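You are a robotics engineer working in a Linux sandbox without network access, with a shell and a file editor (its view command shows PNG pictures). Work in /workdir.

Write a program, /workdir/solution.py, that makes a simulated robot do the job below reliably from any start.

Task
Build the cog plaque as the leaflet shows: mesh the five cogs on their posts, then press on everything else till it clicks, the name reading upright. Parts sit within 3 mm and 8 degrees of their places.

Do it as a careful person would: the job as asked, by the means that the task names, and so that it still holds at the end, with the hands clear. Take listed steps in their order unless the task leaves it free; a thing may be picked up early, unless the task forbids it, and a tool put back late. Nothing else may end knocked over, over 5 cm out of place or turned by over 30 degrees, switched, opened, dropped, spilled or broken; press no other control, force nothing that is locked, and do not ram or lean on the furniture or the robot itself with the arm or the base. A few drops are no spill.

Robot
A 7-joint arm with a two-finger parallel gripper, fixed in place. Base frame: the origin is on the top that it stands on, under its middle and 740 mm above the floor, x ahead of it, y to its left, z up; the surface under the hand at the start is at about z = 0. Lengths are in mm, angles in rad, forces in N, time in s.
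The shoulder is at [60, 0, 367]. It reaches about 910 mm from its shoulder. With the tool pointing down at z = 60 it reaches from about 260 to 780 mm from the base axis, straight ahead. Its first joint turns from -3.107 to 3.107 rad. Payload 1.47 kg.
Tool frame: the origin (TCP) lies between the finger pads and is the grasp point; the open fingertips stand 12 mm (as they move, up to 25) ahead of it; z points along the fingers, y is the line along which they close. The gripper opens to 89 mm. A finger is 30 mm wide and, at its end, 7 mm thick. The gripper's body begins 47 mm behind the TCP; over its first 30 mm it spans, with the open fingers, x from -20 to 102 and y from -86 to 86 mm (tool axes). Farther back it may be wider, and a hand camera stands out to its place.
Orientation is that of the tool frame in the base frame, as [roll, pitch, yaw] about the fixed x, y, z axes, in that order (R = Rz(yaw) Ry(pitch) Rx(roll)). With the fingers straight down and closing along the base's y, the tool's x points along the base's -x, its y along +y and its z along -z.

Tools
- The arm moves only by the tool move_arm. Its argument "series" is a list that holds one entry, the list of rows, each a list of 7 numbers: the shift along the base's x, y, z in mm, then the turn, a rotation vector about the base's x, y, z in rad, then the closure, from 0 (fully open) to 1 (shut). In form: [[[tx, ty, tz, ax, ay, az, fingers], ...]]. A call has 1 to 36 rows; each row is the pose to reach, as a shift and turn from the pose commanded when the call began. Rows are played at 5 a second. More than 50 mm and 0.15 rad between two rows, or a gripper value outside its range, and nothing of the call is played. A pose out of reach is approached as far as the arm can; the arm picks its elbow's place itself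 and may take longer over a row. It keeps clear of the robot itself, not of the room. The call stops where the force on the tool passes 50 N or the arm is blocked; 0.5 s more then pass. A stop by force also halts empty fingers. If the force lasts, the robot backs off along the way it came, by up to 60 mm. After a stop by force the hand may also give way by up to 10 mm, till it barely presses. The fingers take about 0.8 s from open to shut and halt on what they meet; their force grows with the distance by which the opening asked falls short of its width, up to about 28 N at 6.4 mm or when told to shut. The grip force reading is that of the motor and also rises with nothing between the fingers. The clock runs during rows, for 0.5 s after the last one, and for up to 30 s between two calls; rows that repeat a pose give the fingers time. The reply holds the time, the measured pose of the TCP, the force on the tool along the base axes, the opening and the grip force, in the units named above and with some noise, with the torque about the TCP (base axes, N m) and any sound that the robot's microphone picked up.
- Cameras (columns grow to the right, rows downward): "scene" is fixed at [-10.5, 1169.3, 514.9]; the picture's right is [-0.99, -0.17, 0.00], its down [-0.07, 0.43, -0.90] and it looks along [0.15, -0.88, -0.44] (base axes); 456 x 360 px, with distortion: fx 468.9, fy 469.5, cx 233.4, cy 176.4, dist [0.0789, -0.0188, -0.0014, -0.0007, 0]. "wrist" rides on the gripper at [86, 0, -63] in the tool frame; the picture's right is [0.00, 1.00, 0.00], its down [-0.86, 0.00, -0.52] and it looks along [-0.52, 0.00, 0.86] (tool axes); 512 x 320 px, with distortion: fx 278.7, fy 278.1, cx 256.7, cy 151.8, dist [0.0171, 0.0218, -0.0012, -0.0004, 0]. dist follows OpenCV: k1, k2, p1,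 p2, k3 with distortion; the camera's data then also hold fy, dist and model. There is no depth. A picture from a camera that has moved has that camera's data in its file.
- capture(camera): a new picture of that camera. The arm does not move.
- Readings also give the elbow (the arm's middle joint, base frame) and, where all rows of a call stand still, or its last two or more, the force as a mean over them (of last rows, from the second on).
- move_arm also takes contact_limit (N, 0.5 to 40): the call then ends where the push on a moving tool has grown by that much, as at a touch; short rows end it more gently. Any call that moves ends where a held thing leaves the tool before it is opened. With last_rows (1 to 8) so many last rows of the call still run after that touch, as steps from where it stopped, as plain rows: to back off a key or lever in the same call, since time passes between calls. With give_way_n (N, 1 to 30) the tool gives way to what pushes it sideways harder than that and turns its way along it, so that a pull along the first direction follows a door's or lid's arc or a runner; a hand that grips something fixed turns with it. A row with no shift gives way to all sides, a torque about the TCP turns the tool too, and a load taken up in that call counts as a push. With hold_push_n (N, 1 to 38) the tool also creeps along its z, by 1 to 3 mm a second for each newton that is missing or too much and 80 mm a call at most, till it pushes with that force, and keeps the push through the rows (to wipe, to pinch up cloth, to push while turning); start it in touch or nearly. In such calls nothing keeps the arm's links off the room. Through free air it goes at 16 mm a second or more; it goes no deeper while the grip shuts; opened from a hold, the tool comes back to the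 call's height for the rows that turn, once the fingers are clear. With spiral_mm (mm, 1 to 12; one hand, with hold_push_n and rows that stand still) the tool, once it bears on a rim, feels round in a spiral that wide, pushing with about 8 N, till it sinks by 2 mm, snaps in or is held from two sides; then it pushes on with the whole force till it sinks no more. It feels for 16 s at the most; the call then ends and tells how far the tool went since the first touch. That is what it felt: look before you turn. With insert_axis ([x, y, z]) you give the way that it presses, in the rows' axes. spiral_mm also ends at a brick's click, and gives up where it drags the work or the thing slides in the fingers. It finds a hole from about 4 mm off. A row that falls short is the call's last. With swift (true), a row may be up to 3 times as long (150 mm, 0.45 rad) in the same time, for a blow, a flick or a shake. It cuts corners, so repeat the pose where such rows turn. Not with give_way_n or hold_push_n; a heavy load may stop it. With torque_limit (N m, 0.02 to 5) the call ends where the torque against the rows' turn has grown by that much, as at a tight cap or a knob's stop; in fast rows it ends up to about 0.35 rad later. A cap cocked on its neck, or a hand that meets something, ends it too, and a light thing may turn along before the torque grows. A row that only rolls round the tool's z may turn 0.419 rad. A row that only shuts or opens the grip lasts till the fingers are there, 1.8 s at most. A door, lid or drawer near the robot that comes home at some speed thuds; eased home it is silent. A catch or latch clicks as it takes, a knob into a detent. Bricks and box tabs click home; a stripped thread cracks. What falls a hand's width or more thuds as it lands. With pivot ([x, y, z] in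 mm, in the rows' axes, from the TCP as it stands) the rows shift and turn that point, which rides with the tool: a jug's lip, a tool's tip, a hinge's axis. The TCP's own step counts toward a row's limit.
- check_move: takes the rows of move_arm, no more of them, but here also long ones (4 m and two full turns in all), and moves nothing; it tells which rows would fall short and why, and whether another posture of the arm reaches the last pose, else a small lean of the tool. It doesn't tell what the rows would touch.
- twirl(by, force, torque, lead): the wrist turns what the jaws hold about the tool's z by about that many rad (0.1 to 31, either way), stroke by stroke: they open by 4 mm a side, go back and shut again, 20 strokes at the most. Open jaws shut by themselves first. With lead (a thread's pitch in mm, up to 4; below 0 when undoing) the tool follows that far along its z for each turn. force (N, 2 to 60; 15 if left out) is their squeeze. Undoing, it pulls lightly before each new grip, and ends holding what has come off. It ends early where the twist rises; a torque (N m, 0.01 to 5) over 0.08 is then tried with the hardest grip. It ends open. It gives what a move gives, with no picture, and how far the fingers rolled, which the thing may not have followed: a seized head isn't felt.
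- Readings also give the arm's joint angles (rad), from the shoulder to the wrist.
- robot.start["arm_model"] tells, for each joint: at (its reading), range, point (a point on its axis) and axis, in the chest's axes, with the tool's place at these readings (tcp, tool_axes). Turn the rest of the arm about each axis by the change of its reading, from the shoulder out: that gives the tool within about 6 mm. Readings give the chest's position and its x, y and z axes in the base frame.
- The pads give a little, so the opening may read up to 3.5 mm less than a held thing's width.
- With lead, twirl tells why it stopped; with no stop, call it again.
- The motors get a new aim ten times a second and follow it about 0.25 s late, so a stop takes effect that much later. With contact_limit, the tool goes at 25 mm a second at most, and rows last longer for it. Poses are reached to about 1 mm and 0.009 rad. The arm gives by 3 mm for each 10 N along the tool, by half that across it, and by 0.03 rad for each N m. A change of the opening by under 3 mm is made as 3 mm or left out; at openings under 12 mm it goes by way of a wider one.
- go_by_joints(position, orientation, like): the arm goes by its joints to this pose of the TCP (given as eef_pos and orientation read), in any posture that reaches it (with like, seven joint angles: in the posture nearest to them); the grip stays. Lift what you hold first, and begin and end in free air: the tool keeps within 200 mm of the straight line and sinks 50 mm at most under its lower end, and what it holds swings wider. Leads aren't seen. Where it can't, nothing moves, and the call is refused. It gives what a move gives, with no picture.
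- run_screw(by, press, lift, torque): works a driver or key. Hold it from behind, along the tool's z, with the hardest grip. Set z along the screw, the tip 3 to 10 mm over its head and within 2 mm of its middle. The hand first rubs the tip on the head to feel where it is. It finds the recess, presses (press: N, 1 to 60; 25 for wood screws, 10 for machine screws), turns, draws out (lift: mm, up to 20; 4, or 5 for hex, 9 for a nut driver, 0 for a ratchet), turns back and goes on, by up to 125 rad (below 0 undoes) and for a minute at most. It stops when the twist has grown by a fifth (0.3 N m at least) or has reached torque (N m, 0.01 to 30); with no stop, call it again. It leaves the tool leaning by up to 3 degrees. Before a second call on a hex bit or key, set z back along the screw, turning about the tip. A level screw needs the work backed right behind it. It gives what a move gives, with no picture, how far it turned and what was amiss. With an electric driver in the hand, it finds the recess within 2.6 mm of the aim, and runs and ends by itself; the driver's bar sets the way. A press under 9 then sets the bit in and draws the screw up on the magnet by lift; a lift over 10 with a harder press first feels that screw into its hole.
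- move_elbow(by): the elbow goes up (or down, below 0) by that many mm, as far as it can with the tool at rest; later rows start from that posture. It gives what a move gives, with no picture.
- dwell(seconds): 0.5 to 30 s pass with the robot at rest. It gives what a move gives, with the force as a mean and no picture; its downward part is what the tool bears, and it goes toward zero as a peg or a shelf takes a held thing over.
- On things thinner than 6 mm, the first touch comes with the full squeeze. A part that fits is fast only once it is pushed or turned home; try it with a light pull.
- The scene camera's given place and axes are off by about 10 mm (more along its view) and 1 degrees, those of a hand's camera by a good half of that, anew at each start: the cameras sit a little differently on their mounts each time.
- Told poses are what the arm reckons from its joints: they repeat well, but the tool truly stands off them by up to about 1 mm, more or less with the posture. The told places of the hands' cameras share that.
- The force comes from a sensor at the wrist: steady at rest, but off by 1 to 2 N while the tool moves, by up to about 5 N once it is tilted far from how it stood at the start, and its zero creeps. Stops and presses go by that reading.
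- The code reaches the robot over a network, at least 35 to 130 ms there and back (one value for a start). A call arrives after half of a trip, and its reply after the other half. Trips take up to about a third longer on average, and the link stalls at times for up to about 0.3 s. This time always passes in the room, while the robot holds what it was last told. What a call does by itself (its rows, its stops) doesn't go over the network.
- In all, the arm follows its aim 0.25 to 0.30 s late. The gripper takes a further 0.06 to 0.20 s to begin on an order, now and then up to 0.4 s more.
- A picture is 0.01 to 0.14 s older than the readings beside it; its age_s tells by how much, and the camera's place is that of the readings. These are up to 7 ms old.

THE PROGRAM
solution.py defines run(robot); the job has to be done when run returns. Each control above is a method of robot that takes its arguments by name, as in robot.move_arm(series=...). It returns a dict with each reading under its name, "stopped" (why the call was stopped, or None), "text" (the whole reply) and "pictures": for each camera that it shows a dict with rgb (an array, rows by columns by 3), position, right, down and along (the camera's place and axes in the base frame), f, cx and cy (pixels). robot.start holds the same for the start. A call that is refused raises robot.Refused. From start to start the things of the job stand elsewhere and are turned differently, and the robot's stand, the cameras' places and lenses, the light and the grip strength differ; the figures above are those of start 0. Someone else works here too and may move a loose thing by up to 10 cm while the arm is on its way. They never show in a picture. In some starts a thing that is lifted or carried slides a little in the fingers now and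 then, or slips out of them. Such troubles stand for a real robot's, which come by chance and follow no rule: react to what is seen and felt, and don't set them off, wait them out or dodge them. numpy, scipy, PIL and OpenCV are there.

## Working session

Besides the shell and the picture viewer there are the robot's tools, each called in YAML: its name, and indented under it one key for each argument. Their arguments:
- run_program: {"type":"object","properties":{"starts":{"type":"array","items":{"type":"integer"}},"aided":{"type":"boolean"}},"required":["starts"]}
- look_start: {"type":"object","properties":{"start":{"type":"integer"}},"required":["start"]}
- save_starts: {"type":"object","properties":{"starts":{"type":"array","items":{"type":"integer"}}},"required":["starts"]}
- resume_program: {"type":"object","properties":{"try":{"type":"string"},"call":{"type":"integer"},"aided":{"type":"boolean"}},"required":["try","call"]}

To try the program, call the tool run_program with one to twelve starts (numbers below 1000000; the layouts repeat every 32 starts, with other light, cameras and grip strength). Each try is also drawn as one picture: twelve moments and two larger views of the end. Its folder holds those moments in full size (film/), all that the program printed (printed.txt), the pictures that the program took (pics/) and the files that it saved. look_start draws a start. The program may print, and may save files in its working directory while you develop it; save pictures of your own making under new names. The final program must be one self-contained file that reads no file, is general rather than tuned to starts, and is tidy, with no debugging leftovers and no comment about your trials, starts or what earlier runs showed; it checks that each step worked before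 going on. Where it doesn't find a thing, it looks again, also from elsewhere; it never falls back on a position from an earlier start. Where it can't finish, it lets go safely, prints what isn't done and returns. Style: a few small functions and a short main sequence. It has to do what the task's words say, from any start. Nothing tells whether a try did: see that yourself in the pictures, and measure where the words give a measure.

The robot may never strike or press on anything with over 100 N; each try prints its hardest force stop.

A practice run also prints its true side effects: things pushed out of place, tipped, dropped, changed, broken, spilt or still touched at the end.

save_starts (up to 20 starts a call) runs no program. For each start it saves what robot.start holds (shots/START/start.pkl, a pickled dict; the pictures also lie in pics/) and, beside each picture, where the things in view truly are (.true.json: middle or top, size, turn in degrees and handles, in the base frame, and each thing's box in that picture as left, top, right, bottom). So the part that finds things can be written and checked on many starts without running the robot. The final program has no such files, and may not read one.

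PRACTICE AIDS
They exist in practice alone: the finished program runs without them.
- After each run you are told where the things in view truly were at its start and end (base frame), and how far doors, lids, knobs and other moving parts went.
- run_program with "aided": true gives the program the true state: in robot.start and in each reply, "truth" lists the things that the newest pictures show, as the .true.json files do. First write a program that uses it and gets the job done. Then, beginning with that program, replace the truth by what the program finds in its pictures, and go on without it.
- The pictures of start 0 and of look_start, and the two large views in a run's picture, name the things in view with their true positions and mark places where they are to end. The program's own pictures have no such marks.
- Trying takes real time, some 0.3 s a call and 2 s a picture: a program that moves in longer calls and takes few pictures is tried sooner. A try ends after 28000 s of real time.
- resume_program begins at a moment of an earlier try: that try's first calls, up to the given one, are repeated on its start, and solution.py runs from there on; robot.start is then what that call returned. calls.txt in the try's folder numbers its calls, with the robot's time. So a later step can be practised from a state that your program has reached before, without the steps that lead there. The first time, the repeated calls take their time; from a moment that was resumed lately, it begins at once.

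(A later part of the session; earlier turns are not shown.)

run_program:
  starts: [144,145,146,147,148,149,150,151,154,155,156,157]

```text
start 144: the program ran to its end; ended at 1200 s after 760 calls; force stops 0; side effects: none; picture: runs/036_start144/film.png
truly, at the start (base frame, mm): brass cog middle [349.0, 575.0, 15.0], turned -90.0 degrees; steel cog middle [249.0, 638.0, 15.0], turned 15.0 degrees; copper cog middle [404.0, 704.0, 15.0], turned 169.0 degrees; teal cog middle [257.0, 565.0, 15.0], turned -21.0 degrees; iron cog middle [214.0, 758.0, 14.0], turned 116.0 degrees; pink rose cap middle [107.0, 407.0, 9.0], turned -125.0 degrees; pink rose cap middle [347.0, 210.0, 15.0], turned -178.0 degrees; pink rose cap middle [115.0, 512.0, 9.0], turned 38.0 degrees; pink rose cap middle [398.0, 124.0, 15.0], turned -91.0 degrees; pink rose cap middle [151.0, 685.0, 15.0], turned -166.0 degrees; pearl pin middle [325.0, 138.0, 14.0], turned -96.0 degrees; pearl pin middle [298.0, 90.0, 13.0], turned 162.0 degrees; pearl pin middle [379.0, 62.0, 14.0], turned -68.0 degrees; crank knob middle [270.0, -33.0, 6.0], turned 47.0 degrees; clock dial middle [399.0, 301.0, 11.0], turned -3.0 degrees; name plate middle [224.0, 125.0, 11.0], turned 112.0 degrees
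truly, at the end (base frame, mm): brass cog middle [287.0, 442.0, 33.0], turned -91.0 degrees; steel cog middle [311.0, 399.0, 33.0], turned 30.0 degrees; copper cog middle [283.0, 368.0, 33.0], turned -55.0 degrees; teal cog middle [310.0, 332.0, 33.0], turned 88.0 degrees; iron cog middle [287.0, 298.0, 33.0], turned 114.0 degrees; pink rose cap middle [283.0, 368.0, 51.0], turned 165.0 degrees; pink rose cap middle [288.0, 297.0, 51.0], turned -130.0 degrees; pink rose cap middle [309.0, 333.0, 51.0], turned 25.0 degrees; pink rose cap middle [311.0, 400.0, 51.0], turned -39.0 degrees; pink rose cap middle [287.0, 441.0, 51.0], turned -84.0 degrees; pearl pin middle [209.0, 491.0, 23.0], turned -152.0 degrees; pearl pin middle [349.0, 491.0, 23.0], turned 178.0 degrees; pearl pin middle [209.0, 259.0, 23.0], turned -171.0 degrees; crank knob middle [286.0, 418.0, 48.0], turned -162.0 degrees; clock dial middle [227.0, 311.0, 25.0], turned -91.0 degrees; name plate middle [223.0, 389.0, 25.0], turned -90.0 degrees
Trying again: the pearl pin is no longer where it was seen.
All parts are fitted.

start 145: the program ran to its end; ended at 1163 s after 729 calls; force stops 0; side effects: none; picture: runs/036_start145/film.png
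truly, at the start (base frame, mm): brass cog middle [689.0, 195.0, 15.0], turned -135.0 degrees; steel cog middle [766.0, 394.0, 12.0], turned 52.0 degrees; copper cog middle [841.0, 266.0, 15.0], turned -166.0 degrees; teal cog middle [617.0, 253.0, 15.0], turned -66.0 degrees; iron cog middle [696.0, 433.0, 15.0], turned 61.0 degrees; pink rose cap middle [366.0, 215.0, 9.0], turned 75.0 degrees; pink rose cap middle [577.0, 10.0, 15.0], turned -137.0 degrees; pink rose cap middle [633.0, 370.0, 15.0], turned -107.0 degrees; pink rose cap middle [213.0, -162.0, 13.0], turned 17.0 degrees; pink rose cap middle [407.0, 236.0, 9.0], turned -131.0 degrees; pearl pin middle [336.0, -188.0, 13.0], turned -170.0 degrees; pearl pin middle [330.0, -128.0, 13.0], turned 178.0 degrees; pearl pin middle [338.0, -236.0, 13.0], turned 125.0 degrees; pearl pin middle [231.0, -84.0, 13.0], turned 55.0 degrees; crank knob middle [287.0, -92.0, 12.0], turned -163.0 degrees; clock dial middle [348.0, -33.0, 11.0], turned -45.0 degrees
truly, at the end (base frame, mm): brass cog middle [551.0, 145.0, 33.0], turned -136.0 degrees; steel cog middle [537.0, 97.0, 33.0], turned 86.0 degrees; copper cog middle [496.0, 95.0, 33.0], turned 178.0 degrees; teal cog middle [489.0, 52.0, 33.0], turned 29.0 degrees; iron cog middle [449.0, 42.0, 33.0], turned -104.0 degrees; pink rose cap middle [537.0, 98.0, 51.0], turned 31.0 degrees; pink rose cap middle [449.0, 43.0, 51.0], turned -35.0 degrees; pink rose cap middle [490.0, 51.0, 51.0], turned -96.0 degrees; pink rose cap middle [551.0, 144.0, 51.0], turned -162.0 degrees; pink rose cap middle [497.0, 95.0, 51.0], turned -93.0 degrees; pearl pin middle [465.0, -28.0, 23.0], turned -126.0 degrees; pearl pin middle [531.0, 235.0, 24.0], turned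 138.0 degrees; pearl pin middle [629.0, 135.0, 24.0], turned 137.0 degrees; pearl pin middle [366.0, 71.0, 23.0], turned -141.0 degrees; crank knob middle [534.0, 128.0, 48.0], turned 130.0 degrees; clock dial middle [416.0, 95.0, 25.0], turned -136.0 degrees
All parts are fitted.

start 146: the program ran to its end; ended at 1646 s after 1039 calls; force stops 0; side effects: none; picture: runs/036_start146/film.png
truly, at the start (base frame, mm): brass cog middle [349.0, 475.0, 15.0], turned -90.0 degrees; steel cog middle [256.0, 639.0, 15.0], turned -68.0 degrees; copper cog middle [361.0, 635.0, 15.0], turned 161.0 degrees; teal cog middle [269.0, 454.0, 15.0], turned 105.0 degrees; iron cog middle [134.0, 597.0, 12.0], turned 127.0 degrees; pink rose cap middle [204.0, 535.0, 15.0], turned -58.0 degrees; pink rose cap middle [362.0, 88.0, 15.0], turned -144.0 degrees; pink rose cap middle [136.0, 364.0, 9.0], turned 63.0 degrees; pink rose cap middle [315.0, 19.0, 15.0], turned -89.0 degrees; pink rose cap middle [37.0, 461.0, 9.0], turned -132.0 degrees; pearl pin middle [271.0, 29.0, 13.0], turned 41.0 degrees; pearl pin middle [292.0, -39.0, 13.0], turned 163.0 degrees; crank knob middle [422.0, -54.0, 9.0], turned -86.0 degrees; clock dial middle [304.0, 90.0, 11.0], turned -90.0 degrees; name plate middle [219.0, 75.0, 11.0], turned -90.0 degrees; cog plaque leaflet middle [542.0, 330.0, 133.0], turned -84.0 degrees
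truly, at the end (base frame, mm): brass cog middle [287.0, 341.0, 33.0], turned -88.0 degrees; copper cog middle [283.0, 268.0, 33.0], turned -154.0 degrees; teal cog middle [310.0, 232.0, 33.0], turned 80.0 degrees; iron cog middle [287.0, 197.0, 33.0], turned 168.0 degrees; pink rose cap middle [310.0, 233.0, 51.0], turned -32.0 degrees; pink rose cap middle [312.0, 299.0, 51.0], turned -127.0 degrees; pink rose cap middle [288.0, 198.0, 51.0], turned 23.0 degrees; pink rose cap middle [286.0, 342.0, 51.0], turned 29.0 degrees; pink rose cap middle [283.0, 268.0, 51.0], turned 141.0 degrees; pearl pin middle [209.0, 390.0, 23.0], turned -173.0 degrees; pearl pin middle [209.0, 159.0, 24.0], turned -111.0 degrees; pearl pin middle [349.0, 159.0, 23.0], turned -120.0 degrees; pearl pin middle [349.0, 391.0, 24.0], turned 142.0 degrees; crank knob middle [288.0, 318.0, 48.0], turned 131.0 degrees; clock dial middle [227.0, 210.0, 25.0], turned -90.0 degrees; name plate middle [223.0, 288.0, 25.0], turned -90.0 degrees
Trying again: the teal cog is no longer where it was seen.
Trying again: the move was stopped: the held thing left the tool; the commanded pose is now the measured one.
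Trying again: the fingers did not get round the rose cap.
Trying again: the rose cap is no longer where it was seen.
Trying again: the pearl pin cannot be brought to its place as it is held.
All parts are fitted.

start 147: the program ran to its end; ended at 1300 s after 790 calls; force stops 0; side effects: none; picture: runs/036_start147/film.png
truly, at the start (base frame, mm): brass cog middle [349.0, 525.0, 15.0], turned -90.0 degrees; steel cog middle [181.0, 688.0, 15.0], turned -89.0 degrees; copper cog middle [413.0, 657.0, 14.0], turned 126.0 degrees; teal cog middle [257.0, 515.0, 15.0], turned -21.0 degrees; iron cog middle [273.0, 718.0, 12.0], turned -21.0 degrees; pink rose cap middle [201.0, 557.0, 15.0], turned -90.0 degrees; pink rose cap middle [302.0, 114.0, 15.0], turned 155.0 degrees; pink rose cap middle [131.0, 545.0, 10.0], turned -73.0 degrees; pink rose cap middle [381.0, 63.0, 15.0], turned -7.0 degrees; pink rose cap middle [111.0, 486.0, 9.0], turned 162.0 degrees; pearl pin middle [227.0, 9.0, 13.0], turned 4.0 degrees; pearl pin middle [268.0, 39.0, 13.0], turned 164.0 degrees; pearl pin middle [342.0, 80.0, 14.0], turned -33.0 degrees; crank knob middle [236.0, -52.0, 12.0], turned -95.0 degrees; clock dial middle [284.0, 164.0, 11.0], turned 89.0 degrees; name plate middle [147.0, 375.0, 11.0], turned 81.0 degrees
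truly, at the end (base frame, mm): brass cog middle [286.0, 391.0, 33.0], turned -88.0 degrees; steel cog middle [311.0, 349.0, 33.0], turned -125.0 degrees; copper cog middle [284.0, 318.0, 33.0], turned -32.0 degrees; teal cog middle [310.0, 282.0, 33.0], turned 84.0 degrees; iron cog middle [288.0, 247.0, 33.0], turned 121.0 degrees; pink rose cap middle [284.0, 318.0, 51.0], turned -55.0 degrees; pink rose cap middle [311.0, 348.0, 51.0], turned 165.0 degrees; pink rose cap middle [285.0, 391.0, 51.0], turned 108.0 degrees; pink rose cap middle [288.0, 247.0, 51.0], turned 80.0 degrees; pink rose cap middle [310.0, 283.0, 51.0], turned 67.0 degrees; pearl pin middle [351.0, 209.0, 23.0], turned -92.0 degrees; pearl pin middle [211.0, 207.0, 23.0], turned -98.0 degrees; pearl pin middle [207.0, 439.0, 23.0], turned 176.0 degrees; pearl pin middle [347.0, 441.0, 23.0], turned 144.0 degrees; crank knob middle [287.0, 368.0, 48.0], turned -45.0 degrees; clock dial middle [228.0, 259.0, 25.0], turned -89.0 degrees
Trying again: the rose cap is no longer where it was seen.
All parts are fitted.

start 148: the program ran to its end; ended at 1420 s after 901 calls; force stops 0; side effects: none; picture: runs/036_start148/film.png
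truly, at the start (base frame, mm): brass cog middle [349.0, 475.0, 15.0], turned -90.0 degrees; steel cog middle [414.0, 585.0, 13.0], turned 114.0 degrees; copper cog middle [283.0, 652.0, 15.0], turned 128.0 degrees; teal cog middle [275.0, 446.0, 15.0], turned -18.0 degrees; iron cog middle [189.0, 661.0, 13.0], turned -87.0 degrees; pink rose cap middle [203.0, 556.0, 15.0], turned -61.0 degrees; pink rose cap middle [403.0, 158.0, 15.0], turned 114.0 degrees; pink rose cap middle [135.0, 412.0, 9.0], turned -87.0 degrees; pink rose cap middle [380.0, 45.0, 15.0], turned -90.0 degrees; pink rose cap middle [159.0, 584.0, 15.0], turned 147.0 degrees; pearl pin middle [298.0, -33.0, 13.0], turned 156.0 degrees; pearl pin middle [318.0, 32.0, 13.0], turned -160.0 degrees; pearl pin middle [290.0, -101.0, 13.0], turned -148.0 degrees; pearl pin middle [408.0, -70.0, 13.0], turned -115.0 degrees; crank knob middle [431.0, 9.0, 6.0], turned 59.0 degrees; clock dial middle [373.0, 92.0, 11.0], turned -46.0 degrees
truly, at the end (base frame, mm): brass cog middle [286.0, 341.0, 33.0], turned -89.0 degrees; steel cog middle [311.0, 299.0, 33.0], turned 60.0 degrees; copper cog middle [283.0, 268.0, 33.0], turned -159.0 degrees; teal cog middle [309.0, 233.0, 33.0], turned -70.0 degrees; iron cog middle [287.0, 197.0, 33.0], turned -160.0 degrees; pink rose cap middle [311.0, 299.0, 51.0], turned -89.0 degrees; pink rose cap middle [309.0, 233.0, 51.0], turned -17.0 degrees; pink rose cap middle [287.0, 197.0, 51.0], turned -143.0 degrees; pink rose cap middle [283.0, 269.0, 51.0], turned 0.0 degrees; pink rose cap middle [287.0, 341.0, 51.0], turned -117.0 degrees; pearl pin middle [208.0, 159.0, 24.0], turned -63.0 degrees; pearl pin middle [208.0, 391.0, 23.0], turned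 -148.0 degrees; pearl pin middle [348.0, 391.0, 23.0], turned -166.0 degrees; pearl pin middle [348.0, 159.0, 24.0], turned 64.0 degrees; crank knob middle [287.0, 318.0, 48.0], turned -107.0 degrees; clock dial middle [226.0, 211.0, 25.0], turned -90.0 degrees
Trying again: the move was stopped: stopped in row 9: the held thing left the tool; the commanded pose is now the measured one.
Trying again: the name plate has slipped out.
Trying again: the fingers did not get round the name plate.
All parts are fitted.

start 149: the program ran to its end; ended at 1088 s after 678 calls; force stops 0; side effects: none; picture: runs/036_start149/film.png
truly, at the start (base frame, mm): brass cog middle [689.0, 195.0, 15.0], turned -135.0 degrees; steel cog middle [744.0, 353.0, 15.0], turned -85.0 degrees; copper cog middle [675.0, 306.0, 15.0], turned 39.0 degrees; teal cog middle [617.0, 253.0, 15.0], turned -66.0 degrees; iron cog middle [678.0, 453.0, 15.0], turned -105.0 degrees; pink rose cap middle [610.0, 323.0, 15.0], turned 126.0 degrees; pink rose cap middle [634.0, 76.0, 15.0], turned 156.0 degrees; pink rose cap middle [486.0, 355.0, 9.0], turned 156.0 degrees; pink rose cap middle [319.0, -60.0, 15.0], turned 34.0 degrees; pink rose cap middle [572.0, 391.0, 10.0], turned -134.0 degrees; pearl pin middle [267.0, -115.0, 13.0], turned 111.0 degrees; crank knob middle [354.0, -139.0, 12.0], turned -151.0 degrees; clock dial middle [385.0, -45.0, 11.0], turned -135.0 degrees; name plate middle [378.0, 239.0, 5.0], turned 44.0 degrees; slate plaque middle [498.0, 103.0, 27.0], turned -135.0 degrees; cog project board middle [498.0, 103.0, 9.0], turned -135.0 degrees
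truly, at the end (base frame, mm): brass cog middle [549.0, 144.0, 33.0], turned -137.0 degrees; steel cog middle [536.0, 97.0, 33.0], turned 171.0 degrees; copper cog middle [495.0, 95.0, 33.0], turned -5.0 degrees; teal cog middle [488.0, 51.0, 33.0], turned 58.0 degrees; iron cog middle [448.0, 42.0, 33.0], turned 82.0 degrees; pink rose cap middle [549.0, 143.0, 51.0], turned -150.0 degrees; pink rose cap middle [488.0, 51.0, 51.0], turned 147.0 degrees; pink rose cap middle [447.0, 41.0, 51.0], turned 144.0 degrees; pink rose cap middle [495.0, 94.0, 51.0], turned 137.0 degrees; pink rose cap middle [536.0, 97.0, 51.0], turned 80.0 degrees; pearl pin middle [628.0, 135.0, 23.0], turned 79.0 degrees; pearl pin middle [364.0, 71.0, 23.0], turned -119.0 degrees; pearl pin middle [463.0, -29.0, 23.0], turned -76.0 degrees; pearl pin middle [529.0, 234.0, 23.0], turned 154.0 degrees; crank knob middle [532.0, 128.0, 48.0], turned 130.0 degrees; clock dial middle [414.0, 94.0, 25.0], turned -135.0 degrees
All parts are fitted.

start 150: the program ran to its end; ended at 1265 s after 796 calls; force stops 0; side effects: none; picture: runs/036_start150/film.png
truly, at the start (base frame, mm): brass cog middle [349.0, 475.0, 15.0], turned -90.0 degrees; steel cog middle [316.0, 665.0, 12.0], turned 168.0 degrees; copper cog middle [397.0, 621.0, 15.0], turned -158.0 degrees; teal cog middle [246.0, 445.0, 15.0], turned 117.0 degrees; iron cog middle [163.0, 630.0, 15.0], turned 8.0 degrees; pink rose cap middle [121.0, 369.0, 9.0], turned -138.0 degrees; pink rose cap middle [395.0, 179.0, 15.0], turned 78.0 degrees; pink rose cap middle [77.0, 484.0, 9.0], turned 135.0 degrees; pink rose cap middle [370.0, -93.0, 15.0], turned 112.0 degrees; pink rose cap middle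 [154.0, 265.0, 15.0], turned -91.0 degrees; pearl pin middle [269.0, -193.0, 8.0], turned 63.0 degrees; pearl pin middle [432.0, -89.0, 7.0], turned -80.0 degrees; pearl pin middle [324.0, 30.0, 13.0], turned -161.0 degrees; crank knob middle [314.0, -25.0, 12.0], turned 128.0 degrees; clock dial middle [304.0, 90.0, 11.0], turned -90.0 degrees; name plate middle [237.0, 28.0, 11.0], turned 159.0 degrees
truly, at the end (base frame, mm): brass cog middle [287.0, 341.0, 33.0], turned -90.0 degrees; copper cog middle [283.0, 268.0, 33.0], turned -76.0 degrees; teal cog middle [309.0, 232.0, 33.0], turned 169.0 degrees; iron cog middle [287.0, 197.0, 33.0], turned -115.0 degrees; pink rose cap middle [287.0, 341.0, 51.0], turned -75.0 degrees; pink rose cap middle [311.0, 298.0, 51.0], turned 157.0 degrees; pink rose cap middle [286.0, 197.0, 51.0], turned 117.0 degrees; pink rose cap middle [309.0, 232.0, 51.0], turned -113.0 degrees; pink rose cap middle [284.0, 268.0, 51.0], turned -88.0 degrees; pearl pin middle [349.0, 390.0, 23.0], turned -146.0 degrees; pearl pin middle [208.0, 159.0, 24.0], turned 75.0 degrees; pearl pin middle [209.0, 390.0, 24.0], turned 169.0 degrees; pearl pin middle [348.0, 158.0, 23.0], turned -117.0 degrees; crank knob middle [287.0, 318.0, 48.0], turned 33.0 degrees; clock dial middle [226.0, 211.0, 25.0], turned -93.0 degrees; name plate middle [222.0, 289.0, 25.0], turned -90.0 degrees
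Trying again: the rose cap is no longer where it was seen.
All parts are fitted.

start 151: the program ran to its end; ended at 1358 s after 812 calls; force stops 0; side effects: none; picture: runs/036_start151/film.png
truly, at the start (base frame, mm): brass cog middle [349.0, 525.0, 15.0], turned -90.0 degrees; steel cog middle [308.0, 639.0, 15.0], turned -163.0 degrees; copper cog middle [202.0, 691.0, 15.0], turned -40.0 degrees; teal cog middle [257.0, 515.0, 15.0], turned -21.0 degrees; iron cog middle [352.0, 712.0, 13.0], turned 78.0 degrees; pink rose cap middle [98.0, 243.0, 9.0], turned 174.0 degrees; pink rose cap middle [403.0, 212.0, 15.0], turned -92.0 degrees; pink rose cap middle [79.0, 472.0, 9.0], turned -135.0 degrees; pink rose cap middle [286.0, 89.0, 15.0], turned 47.0 degrees; pink rose cap middle [118.0, 313.0, 9.0], turned 129.0 degrees; pearl pin middle [292.0, 12.0, 13.0], turned -11.0 degrees; pearl pin middle [378.0, 0.0, 13.0], turned 5.0 degrees; pearl pin middle [340.0, -43.0, 13.0], turned -4.0 degrees; pearl pin middle [452.0, 6.0, 8.0], turned -83.0 degrees; crank knob middle [251.0, 20.0, 12.0], turned 146.0 degrees; clock dial middle [320.0, 158.0, 11.0], turned 108.0 degrees
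truly, at the end (base frame, mm): brass cog middle [287.0, 391.0, 33.0], turned -90.0 degrees; steel cog middle [311.0, 349.0, 33.0], turned -116.0 degrees; copper cog middle [283.0, 318.0, 33.0], turned -102.0 degrees; teal cog middle [310.0, 282.0, 33.0], turned -89.0 degrees; iron cog middle [287.0, 247.0, 33.0], turned -153.0 degrees; pink rose cap middle [311.0, 348.0, 51.0], turned -171.0 degrees; pink rose cap middle [310.0, 282.0, 51.0], turned -136.0 degrees; pink rose cap middle [288.0, 247.0, 51.0], turned -143.0 degrees; pink rose cap middle [286.0, 391.0, 51.0], turned 145.0 degrees; pink rose cap middle [283.0, 318.0, 51.0], turned 154.0 degrees; pearl pin middle [349.0, 440.0, 23.0], turned 139.0 degrees; pearl pin middle [348.0, 208.0, 24.0], turned -130.0 degrees; pearl pin middle [208.0, 209.0, 24.0], turned -113.0 degrees; pearl pin middle [209.0, 441.0, 24.0], turned 49.0 degrees; crank knob middle [287.0, 367.0, 48.0], turned 166.0 degrees; clock dial middle [227.0, 260.0, 25.0], turned -91.0 degrees
All parts are fitted.

start 154: the program ran to its end; ended at 1200 s after 754 calls; force stops 0; side effects: none; picture: runs/036_start154/film.png
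truly, at the start (base frame, mm): brass cog middle [349.0, 475.0, 15.0], turned -90.0 degrees; steel cog middle [391.0, 671.0, 12.0], turned 145.0 degrees; copper cog middle [414.0, 563.0, 14.0], turned -52.0 degrees; teal cog middle [257.0, 465.0, 15.0], turned -21.0 degrees; iron cog middle [303.0, 668.0, 12.0], turned 128.0 degrees; pink rose cap middle [109.0, 251.0, 9.0], turned 33.0 degrees; pink rose cap middle [393.0, 232.0, 15.0], turned 156.0 degrees; pink rose cap middle [194.0, 553.0, 15.0], turned -104.0 degrees; pink rose cap middle [366.0, -12.0, 15.0], turned -83.0 degrees; pink rose cap middle [186.0, 462.0, 15.0], turned 141.0 degrees; pearl pin middle [405.0, -51.0, 13.0], turned -100.0 degrees; pearl pin middle [327.0, -47.0, 13.0], turned 27.0 degrees; pearl pin middle [442.0, -16.0, 8.0], turned 133.0 degrees; crank knob middle [321.0, -119.0, 6.0], turned 1.0 degrees; clock dial middle [316.0, 84.0, 11.0], turned -39.0 degrees; name plate middle [238.0, 16.0, 11.0], turned 153.0 degrees
truly, at the end (base frame, mm): brass cog middle [286.0, 342.0, 33.0], turned -88.0 degrees; steel cog middle [311.0, 299.0, 33.0], turned -49.0 degrees; copper cog middle [283.0, 269.0, 33.0], turned -13.0 degrees; teal cog middle [309.0, 233.0, 33.0], turned 86.0 degrees; iron cog middle [287.0, 197.0, 33.0], turned -97.0 degrees; pink rose cap middle [311.0, 300.0, 51.0], turned 37.0 degrees; pink rose cap middle [283.0, 269.0, 51.0], turned 51.0 degrees; pink rose cap middle [310.0, 233.0, 51.0], turned -84.0 degrees; pink rose cap middle [286.0, 342.0, 51.0], turned 56.0 degrees; pink rose cap middle [287.0, 198.0, 51.0], turned 113.0 degrees; pearl pin middle [209.0, 391.0, 23.0], turned 4.0 degrees; pearl pin middle [208.0, 159.0, 23.0], turned -76.0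 degrees; pearl pin middle [348.0, 159.0, 23.0], turned -138.0 degrees; pearl pin middle [349.0, 391.0, 23.0], turned -78.0 degrees; crank knob middle [287.0, 319.0, 48.0], turned 132.0 degrees; clock dial middle [226.0, 211.0, 25.0], turned -91.0 degrees
All parts are fitted.

start 155: the program ran to its end; ended at 1241 s after 818 calls; force stops 0; side effects: none; picture: runs/036_start155/film.png
truly, at the start (base frame, mm): brass cog middle [349.0, 475.0, 15.0], turned -90.0 degrees; steel cog middle [274.0, 560.0, 15.0], turned -67.0 degrees; copper cog middle [369.0, 643.0, 15.0], turned -65.0 degrees; teal cog middle [272.0, 478.0, 15.0], turned 133.0 degrees; iron cog middle [253.0, 657.0, 14.0], turned -151.0 degrees; pink rose cap middle [172.0, 492.0, 15.0], turned -105.0 degrees; pink rose cap middle [397.0, 369.0, 15.0], turned 49.0 degrees; pink rose cap middle [223.0, 533.0, 15.0], turned 110.0 degrees; pink rose cap middle [337.0, -94.0, 15.0], turned 21.0 degrees; pink rose cap middle [121.0, 406.0, 9.0], turned 111.0 degrees; pearl pin middle [265.0, -25.0, 13.0], turned -136.0 degrees; pearl pin middle [388.0, -46.0, 13.0], turned -137.0 degrees; pearl pin middle [422.0, -44.0, 7.0], turned -166.0 degrees; pearl pin middle [251.0, -121.0, 7.0], turned -91.0 degrees; crank knob middle [218.0, -44.0, 12.0], turned 154.0 degrees; clock dial middle [323.0, 69.0, 11.0], turned -64.0 degrees
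truly, at the end (base frame, mm): brass cog middle [287.0, 342.0, 33.0], turned -87.0 degrees; copper cog middle [283.0, 269.0, 33.0], turned 12.0 degrees; teal cog middle [309.0, 232.0, 33.0], turned 134.0 degrees; iron cog middle [287.0, 198.0, 33.0], turned 126.0 degrees; pink rose cap middle [287.0, 342.0, 51.0], turned -34.0 degrees; pink rose cap middle [287.0, 197.0, 51.0], turned 144.0 degrees; pink rose cap middle [310.0, 299.0, 51.0], turned 68.0 degrees; pink rose cap middle [309.0, 232.0, 51.0], turned 145.0 degrees; pink rose cap middle [283.0, 268.0, 51.0], turned 142.0 degrees; pearl pin middle [349.0, 391.0, 23.0], turned 123.0 degrees; pearl pin middle [209.0, 391.0, 23.0], turned 152.0 degrees; pearl pin middle [349.0, 159.0, 24.0], turned -98.0 degrees; pearl pin middle [208.0, 159.0, 23.0], turned -161.0 degrees; crank knob middle [288.0, 318.0, 48.0], turned 130.0 degrees; clock dial middle [227.0, 211.0, 25.0], turned -90.0 degrees; name plate middle [223.0, 289.0, 25.0], turned -90.0 degrees
Trying again: the crank knob is no longer where it was seen.
All parts are fitted.

start 156: the program ran to its end; ended at 1448 s after 932 calls; force stops 0; side effects: none; picture: runs/036_start156/film.png
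truly, at the start (base frame, mm): brass cog middle [349.0, 575.0, 15.0], turned -90.0 degrees; steel cog middle [267.0, 734.0, 15.0], turned -54.0 degrees; copper cog middle [318.0, 661.0, 15.0], turned 175.0 degrees; teal cog middle [256.0, 549.0, 15.0], turned 119.0 degrees; iron cog middle [187.0, 722.0, 15.0], turned -114.0 degrees; pink rose cap middle [125.0, 528.0, 9.0], turned 179.0 degrees; pink rose cap middle [404.0, 277.0, 15.0], turned -174.0 degrees; pink rose cap middle [68.0, 495.0, 9.0], turned -165.0 degrees; pink rose cap middle [316.0, 92.0, 15.0], turned 176.0 degrees; pink rose cap middle [11.0, 554.0, 9.0], turned 84.0 degrees; pearl pin middle [407.0, 5.0, 13.0], turned 81.0 degrees; pearl pin middle [335.0, 59.0, 13.0], turned 54.0 degrees; pearl pin middle [254.0, 83.0, 13.0], turned -115.0 degrees; crank knob middle [310.0, -26.0, 6.0], turned -75.0 degrees; clock dial middle [347.0, 190.0, 11.0], turned 157.0 degrees; name plate middle [219.0, 175.0, 11.0], turned -90.0 degrees
truly, at the end (base frame, mm): brass cog middle [286.0, 441.0, 33.0], turned -91.0 degrees; steel cog middle [310.0, 399.0, 33.0], turned -6.0 degrees; copper cog middle [282.0, 368.0, 33.0], turned -119.0 degrees; teal cog middle [309.0, 332.0, 33.0], turned 149.0 degrees; iron cog middle [286.0, 297.0, 33.0], turned -174.0 degrees; pink rose cap middle [287.0, 297.0, 51.0], turned -142.0 degrees; pink rose cap middle [286.0, 442.0, 51.0], turned 2.0 degrees; pink rose cap middle [309.0, 332.0, 51.0], turned 177.0 degrees; pink rose cap middle [283.0, 368.0, 51.0], turned -99.0 degrees; pink rose cap middle [310.0, 399.0, 51.0], turned 37.0 degrees; pearl pin middle [347.0, 258.0, 23.0], turned -61.0 degrees; pearl pin middle [207.0, 259.0, 23.0], turned -148.0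 degrees; pearl pin middle [349.0, 490.0, 23.0], turned 124.0 degrees; pearl pin middle [209.0, 491.0, 23.0], turned -135.0 degrees; crank knob middle [286.0, 417.0, 48.0], turned -154.0 degrees; clock dial middle [226.0, 311.0, 25.0], turned -90.0 degrees
Trying again: the crank knob is no longer where it was seen.
All parts are fitted.

start 157: the program ran to its end; ended at 2552 s after 1817 calls; force stops 0; side effects: none; picture: runs/036_start157/film.png
truly, at the start (base frame, mm): brass cog middle [349.0, 425.0, 15.0], turned -90.0 degrees; steel cog middle [146.0, 593.0, 14.0], turned 86.0 degrees; copper cog middle [403.0, 550.0, 15.0], turned 12.0 degrees; teal cog middle [268.0, 405.0, 15.0], turned 84.0 degrees; iron cog middle [320.0, 523.0, 15.0], turned 29.0 degrees; pink rose cap middle [231.0, 486.0, 15.0], turned 29.0 degrees; pink rose cap middle [394.0, 135.0, 15.0], turned 1.0 degrees; pink rose cap middle [135.0, 364.0, 9.0], turned 122.0 degrees; pink rose cap middle [332.0, -144.0, 15.0], turned 120.0 degrees; pink rose cap middle [141.0, 501.0, 13.0], turned 147.0 degrees; pearl pin middle [259.0, -10.0, 13.0], turned 69.0 degrees; pearl pin middle [341.0, -75.0, 13.0], turned -13.0 degrees; pearl pin middle [274.0, -87.0, 13.0], turned -128.0 degrees; crank knob middle [415.0, -39.0, 10.0], turned 17.0 degrees; clock dial middle [344.0, 24.0, 11.0], turned -25.0 degrees; name plate middle [231.0, 60.0, 11.0], turned -10.0 degrees
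truly, at the end (base frame, mm): brass cog middle [287.0, 292.0, 33.0], turned -87.0 degrees; steel cog middle [311.0, 249.0, 33.0], turned -50.0 degrees; copper cog middle [283.0, 219.0, 33.0], turned 53.0 degrees; teal cog middle [309.0, 183.0, 33.0], turned -160.0 degrees; iron cog middle [288.0, 148.0, 33.0], turned 75.0 degrees; pink rose cap middle [283.0, 219.0, 51.0], turned 52.0 degrees; pink rose cap middle [311.0, 250.0, 51.0], turned 18.0 degrees; pink rose cap middle [309.0, 183.0, 51.0], turned 47.0 degrees; pink rose cap middle [288.0, 148.0, 51.0], turned -115.0 degrees; pink rose cap middle [286.0, 292.0, 51.0], turned 57.0 degrees; pearl pin middle [208.0, 341.0, 24.0], turned -166.0 degrees; pearl pin middle [257.0, -8.0, 14.0], turned 155.0 degrees; pearl pin middle [349.0, 341.0, 23.0], turned 121.0 degrees; pearl pin middle [274.0, -16.0, 13.0], turned 102.0 degrees; crank knob middle [288.0, 268.0, 48.0], turned -156.0 degrees; clock dial middle [227.0, 161.0, 25.0], turned -90.0 degrees
again: the fingers did not get round the pearl pin.
Trying again: the fingers did not get round the pearl pin.
The pearl pin is left for later.
Trying again: the fingers did not get round the pearl pin.
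Trying again: the fingers did not get round the pearl pin.
Trying again: the fingers did not get round the pearl pin.
Trying again: the fingers did not get round the pearl pin.
Trying again: the fingers did not get round the pearl pin.
Trying again: the fingers did not get round the pearl pin.
The pearl pin is left for later.
Trying again: the fingers did not get round the pearl pin.
Trying again: the fingers did not get round the pearl pin.
Trying again: the fingers did not get round the pearl pin.
Trying again: the fingers did not get round the pearl pin.
Trying again: the fingers did not get round the pearl pin.
Trying again: the fingers did not get round the pearl pin.
The pearl pin is left for later.
Trying again: the fingers did not get round the pearl pin.
Trying again: the fingers did not get round the pearl pin.
Trying again: the fingers did not get round the pearl pin.
Trying again: the fingers did not get round the pearl pin.
Trying again: the fingers did not get round the pearl pin.
Trying again: the fingers did not get round the pearl pin.
The pearl pin is left for later.
Trying again: the fingers did not get round the pearl pin.
Trying again: the fingers did not get round the pearl pin.
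Trying again: the fingers did not get round the pearl pin.
Trying again: the fingers did not get round the pearl pin.
Trying again: the fingers did not get round the pearl pin.
Trying again: the fingers did not get round the pearl pin.
The pearl pin is left for later.
Trying again: the fingers did not get round the pearl pin.
Trying again: the fingers did not get round the pearl pin.
Trying again: the fingers did not get round the pearl pin.
Trying again: the fingers did not get round the pearl pin.
Trying again: the fingers did not get round the pearl pin.
Trying again: the fingers did not get round the pearl pin.
The pearl pin is left for later.
Trying again: the fingers did not get round the pearl pin.
Trying again: the fingers did not get round the pearl pin.
Trying again: the fingers did not get round the pearl pin.
Trying again: the fingers did not get round the pearl pin.
Trying again: the fingers did not get round the pearl pin.
Trying again: the fingers did not get round the pearl pin.
The pearl pin is left for later.
Not fitted: pearl pin, pearl pin.
```

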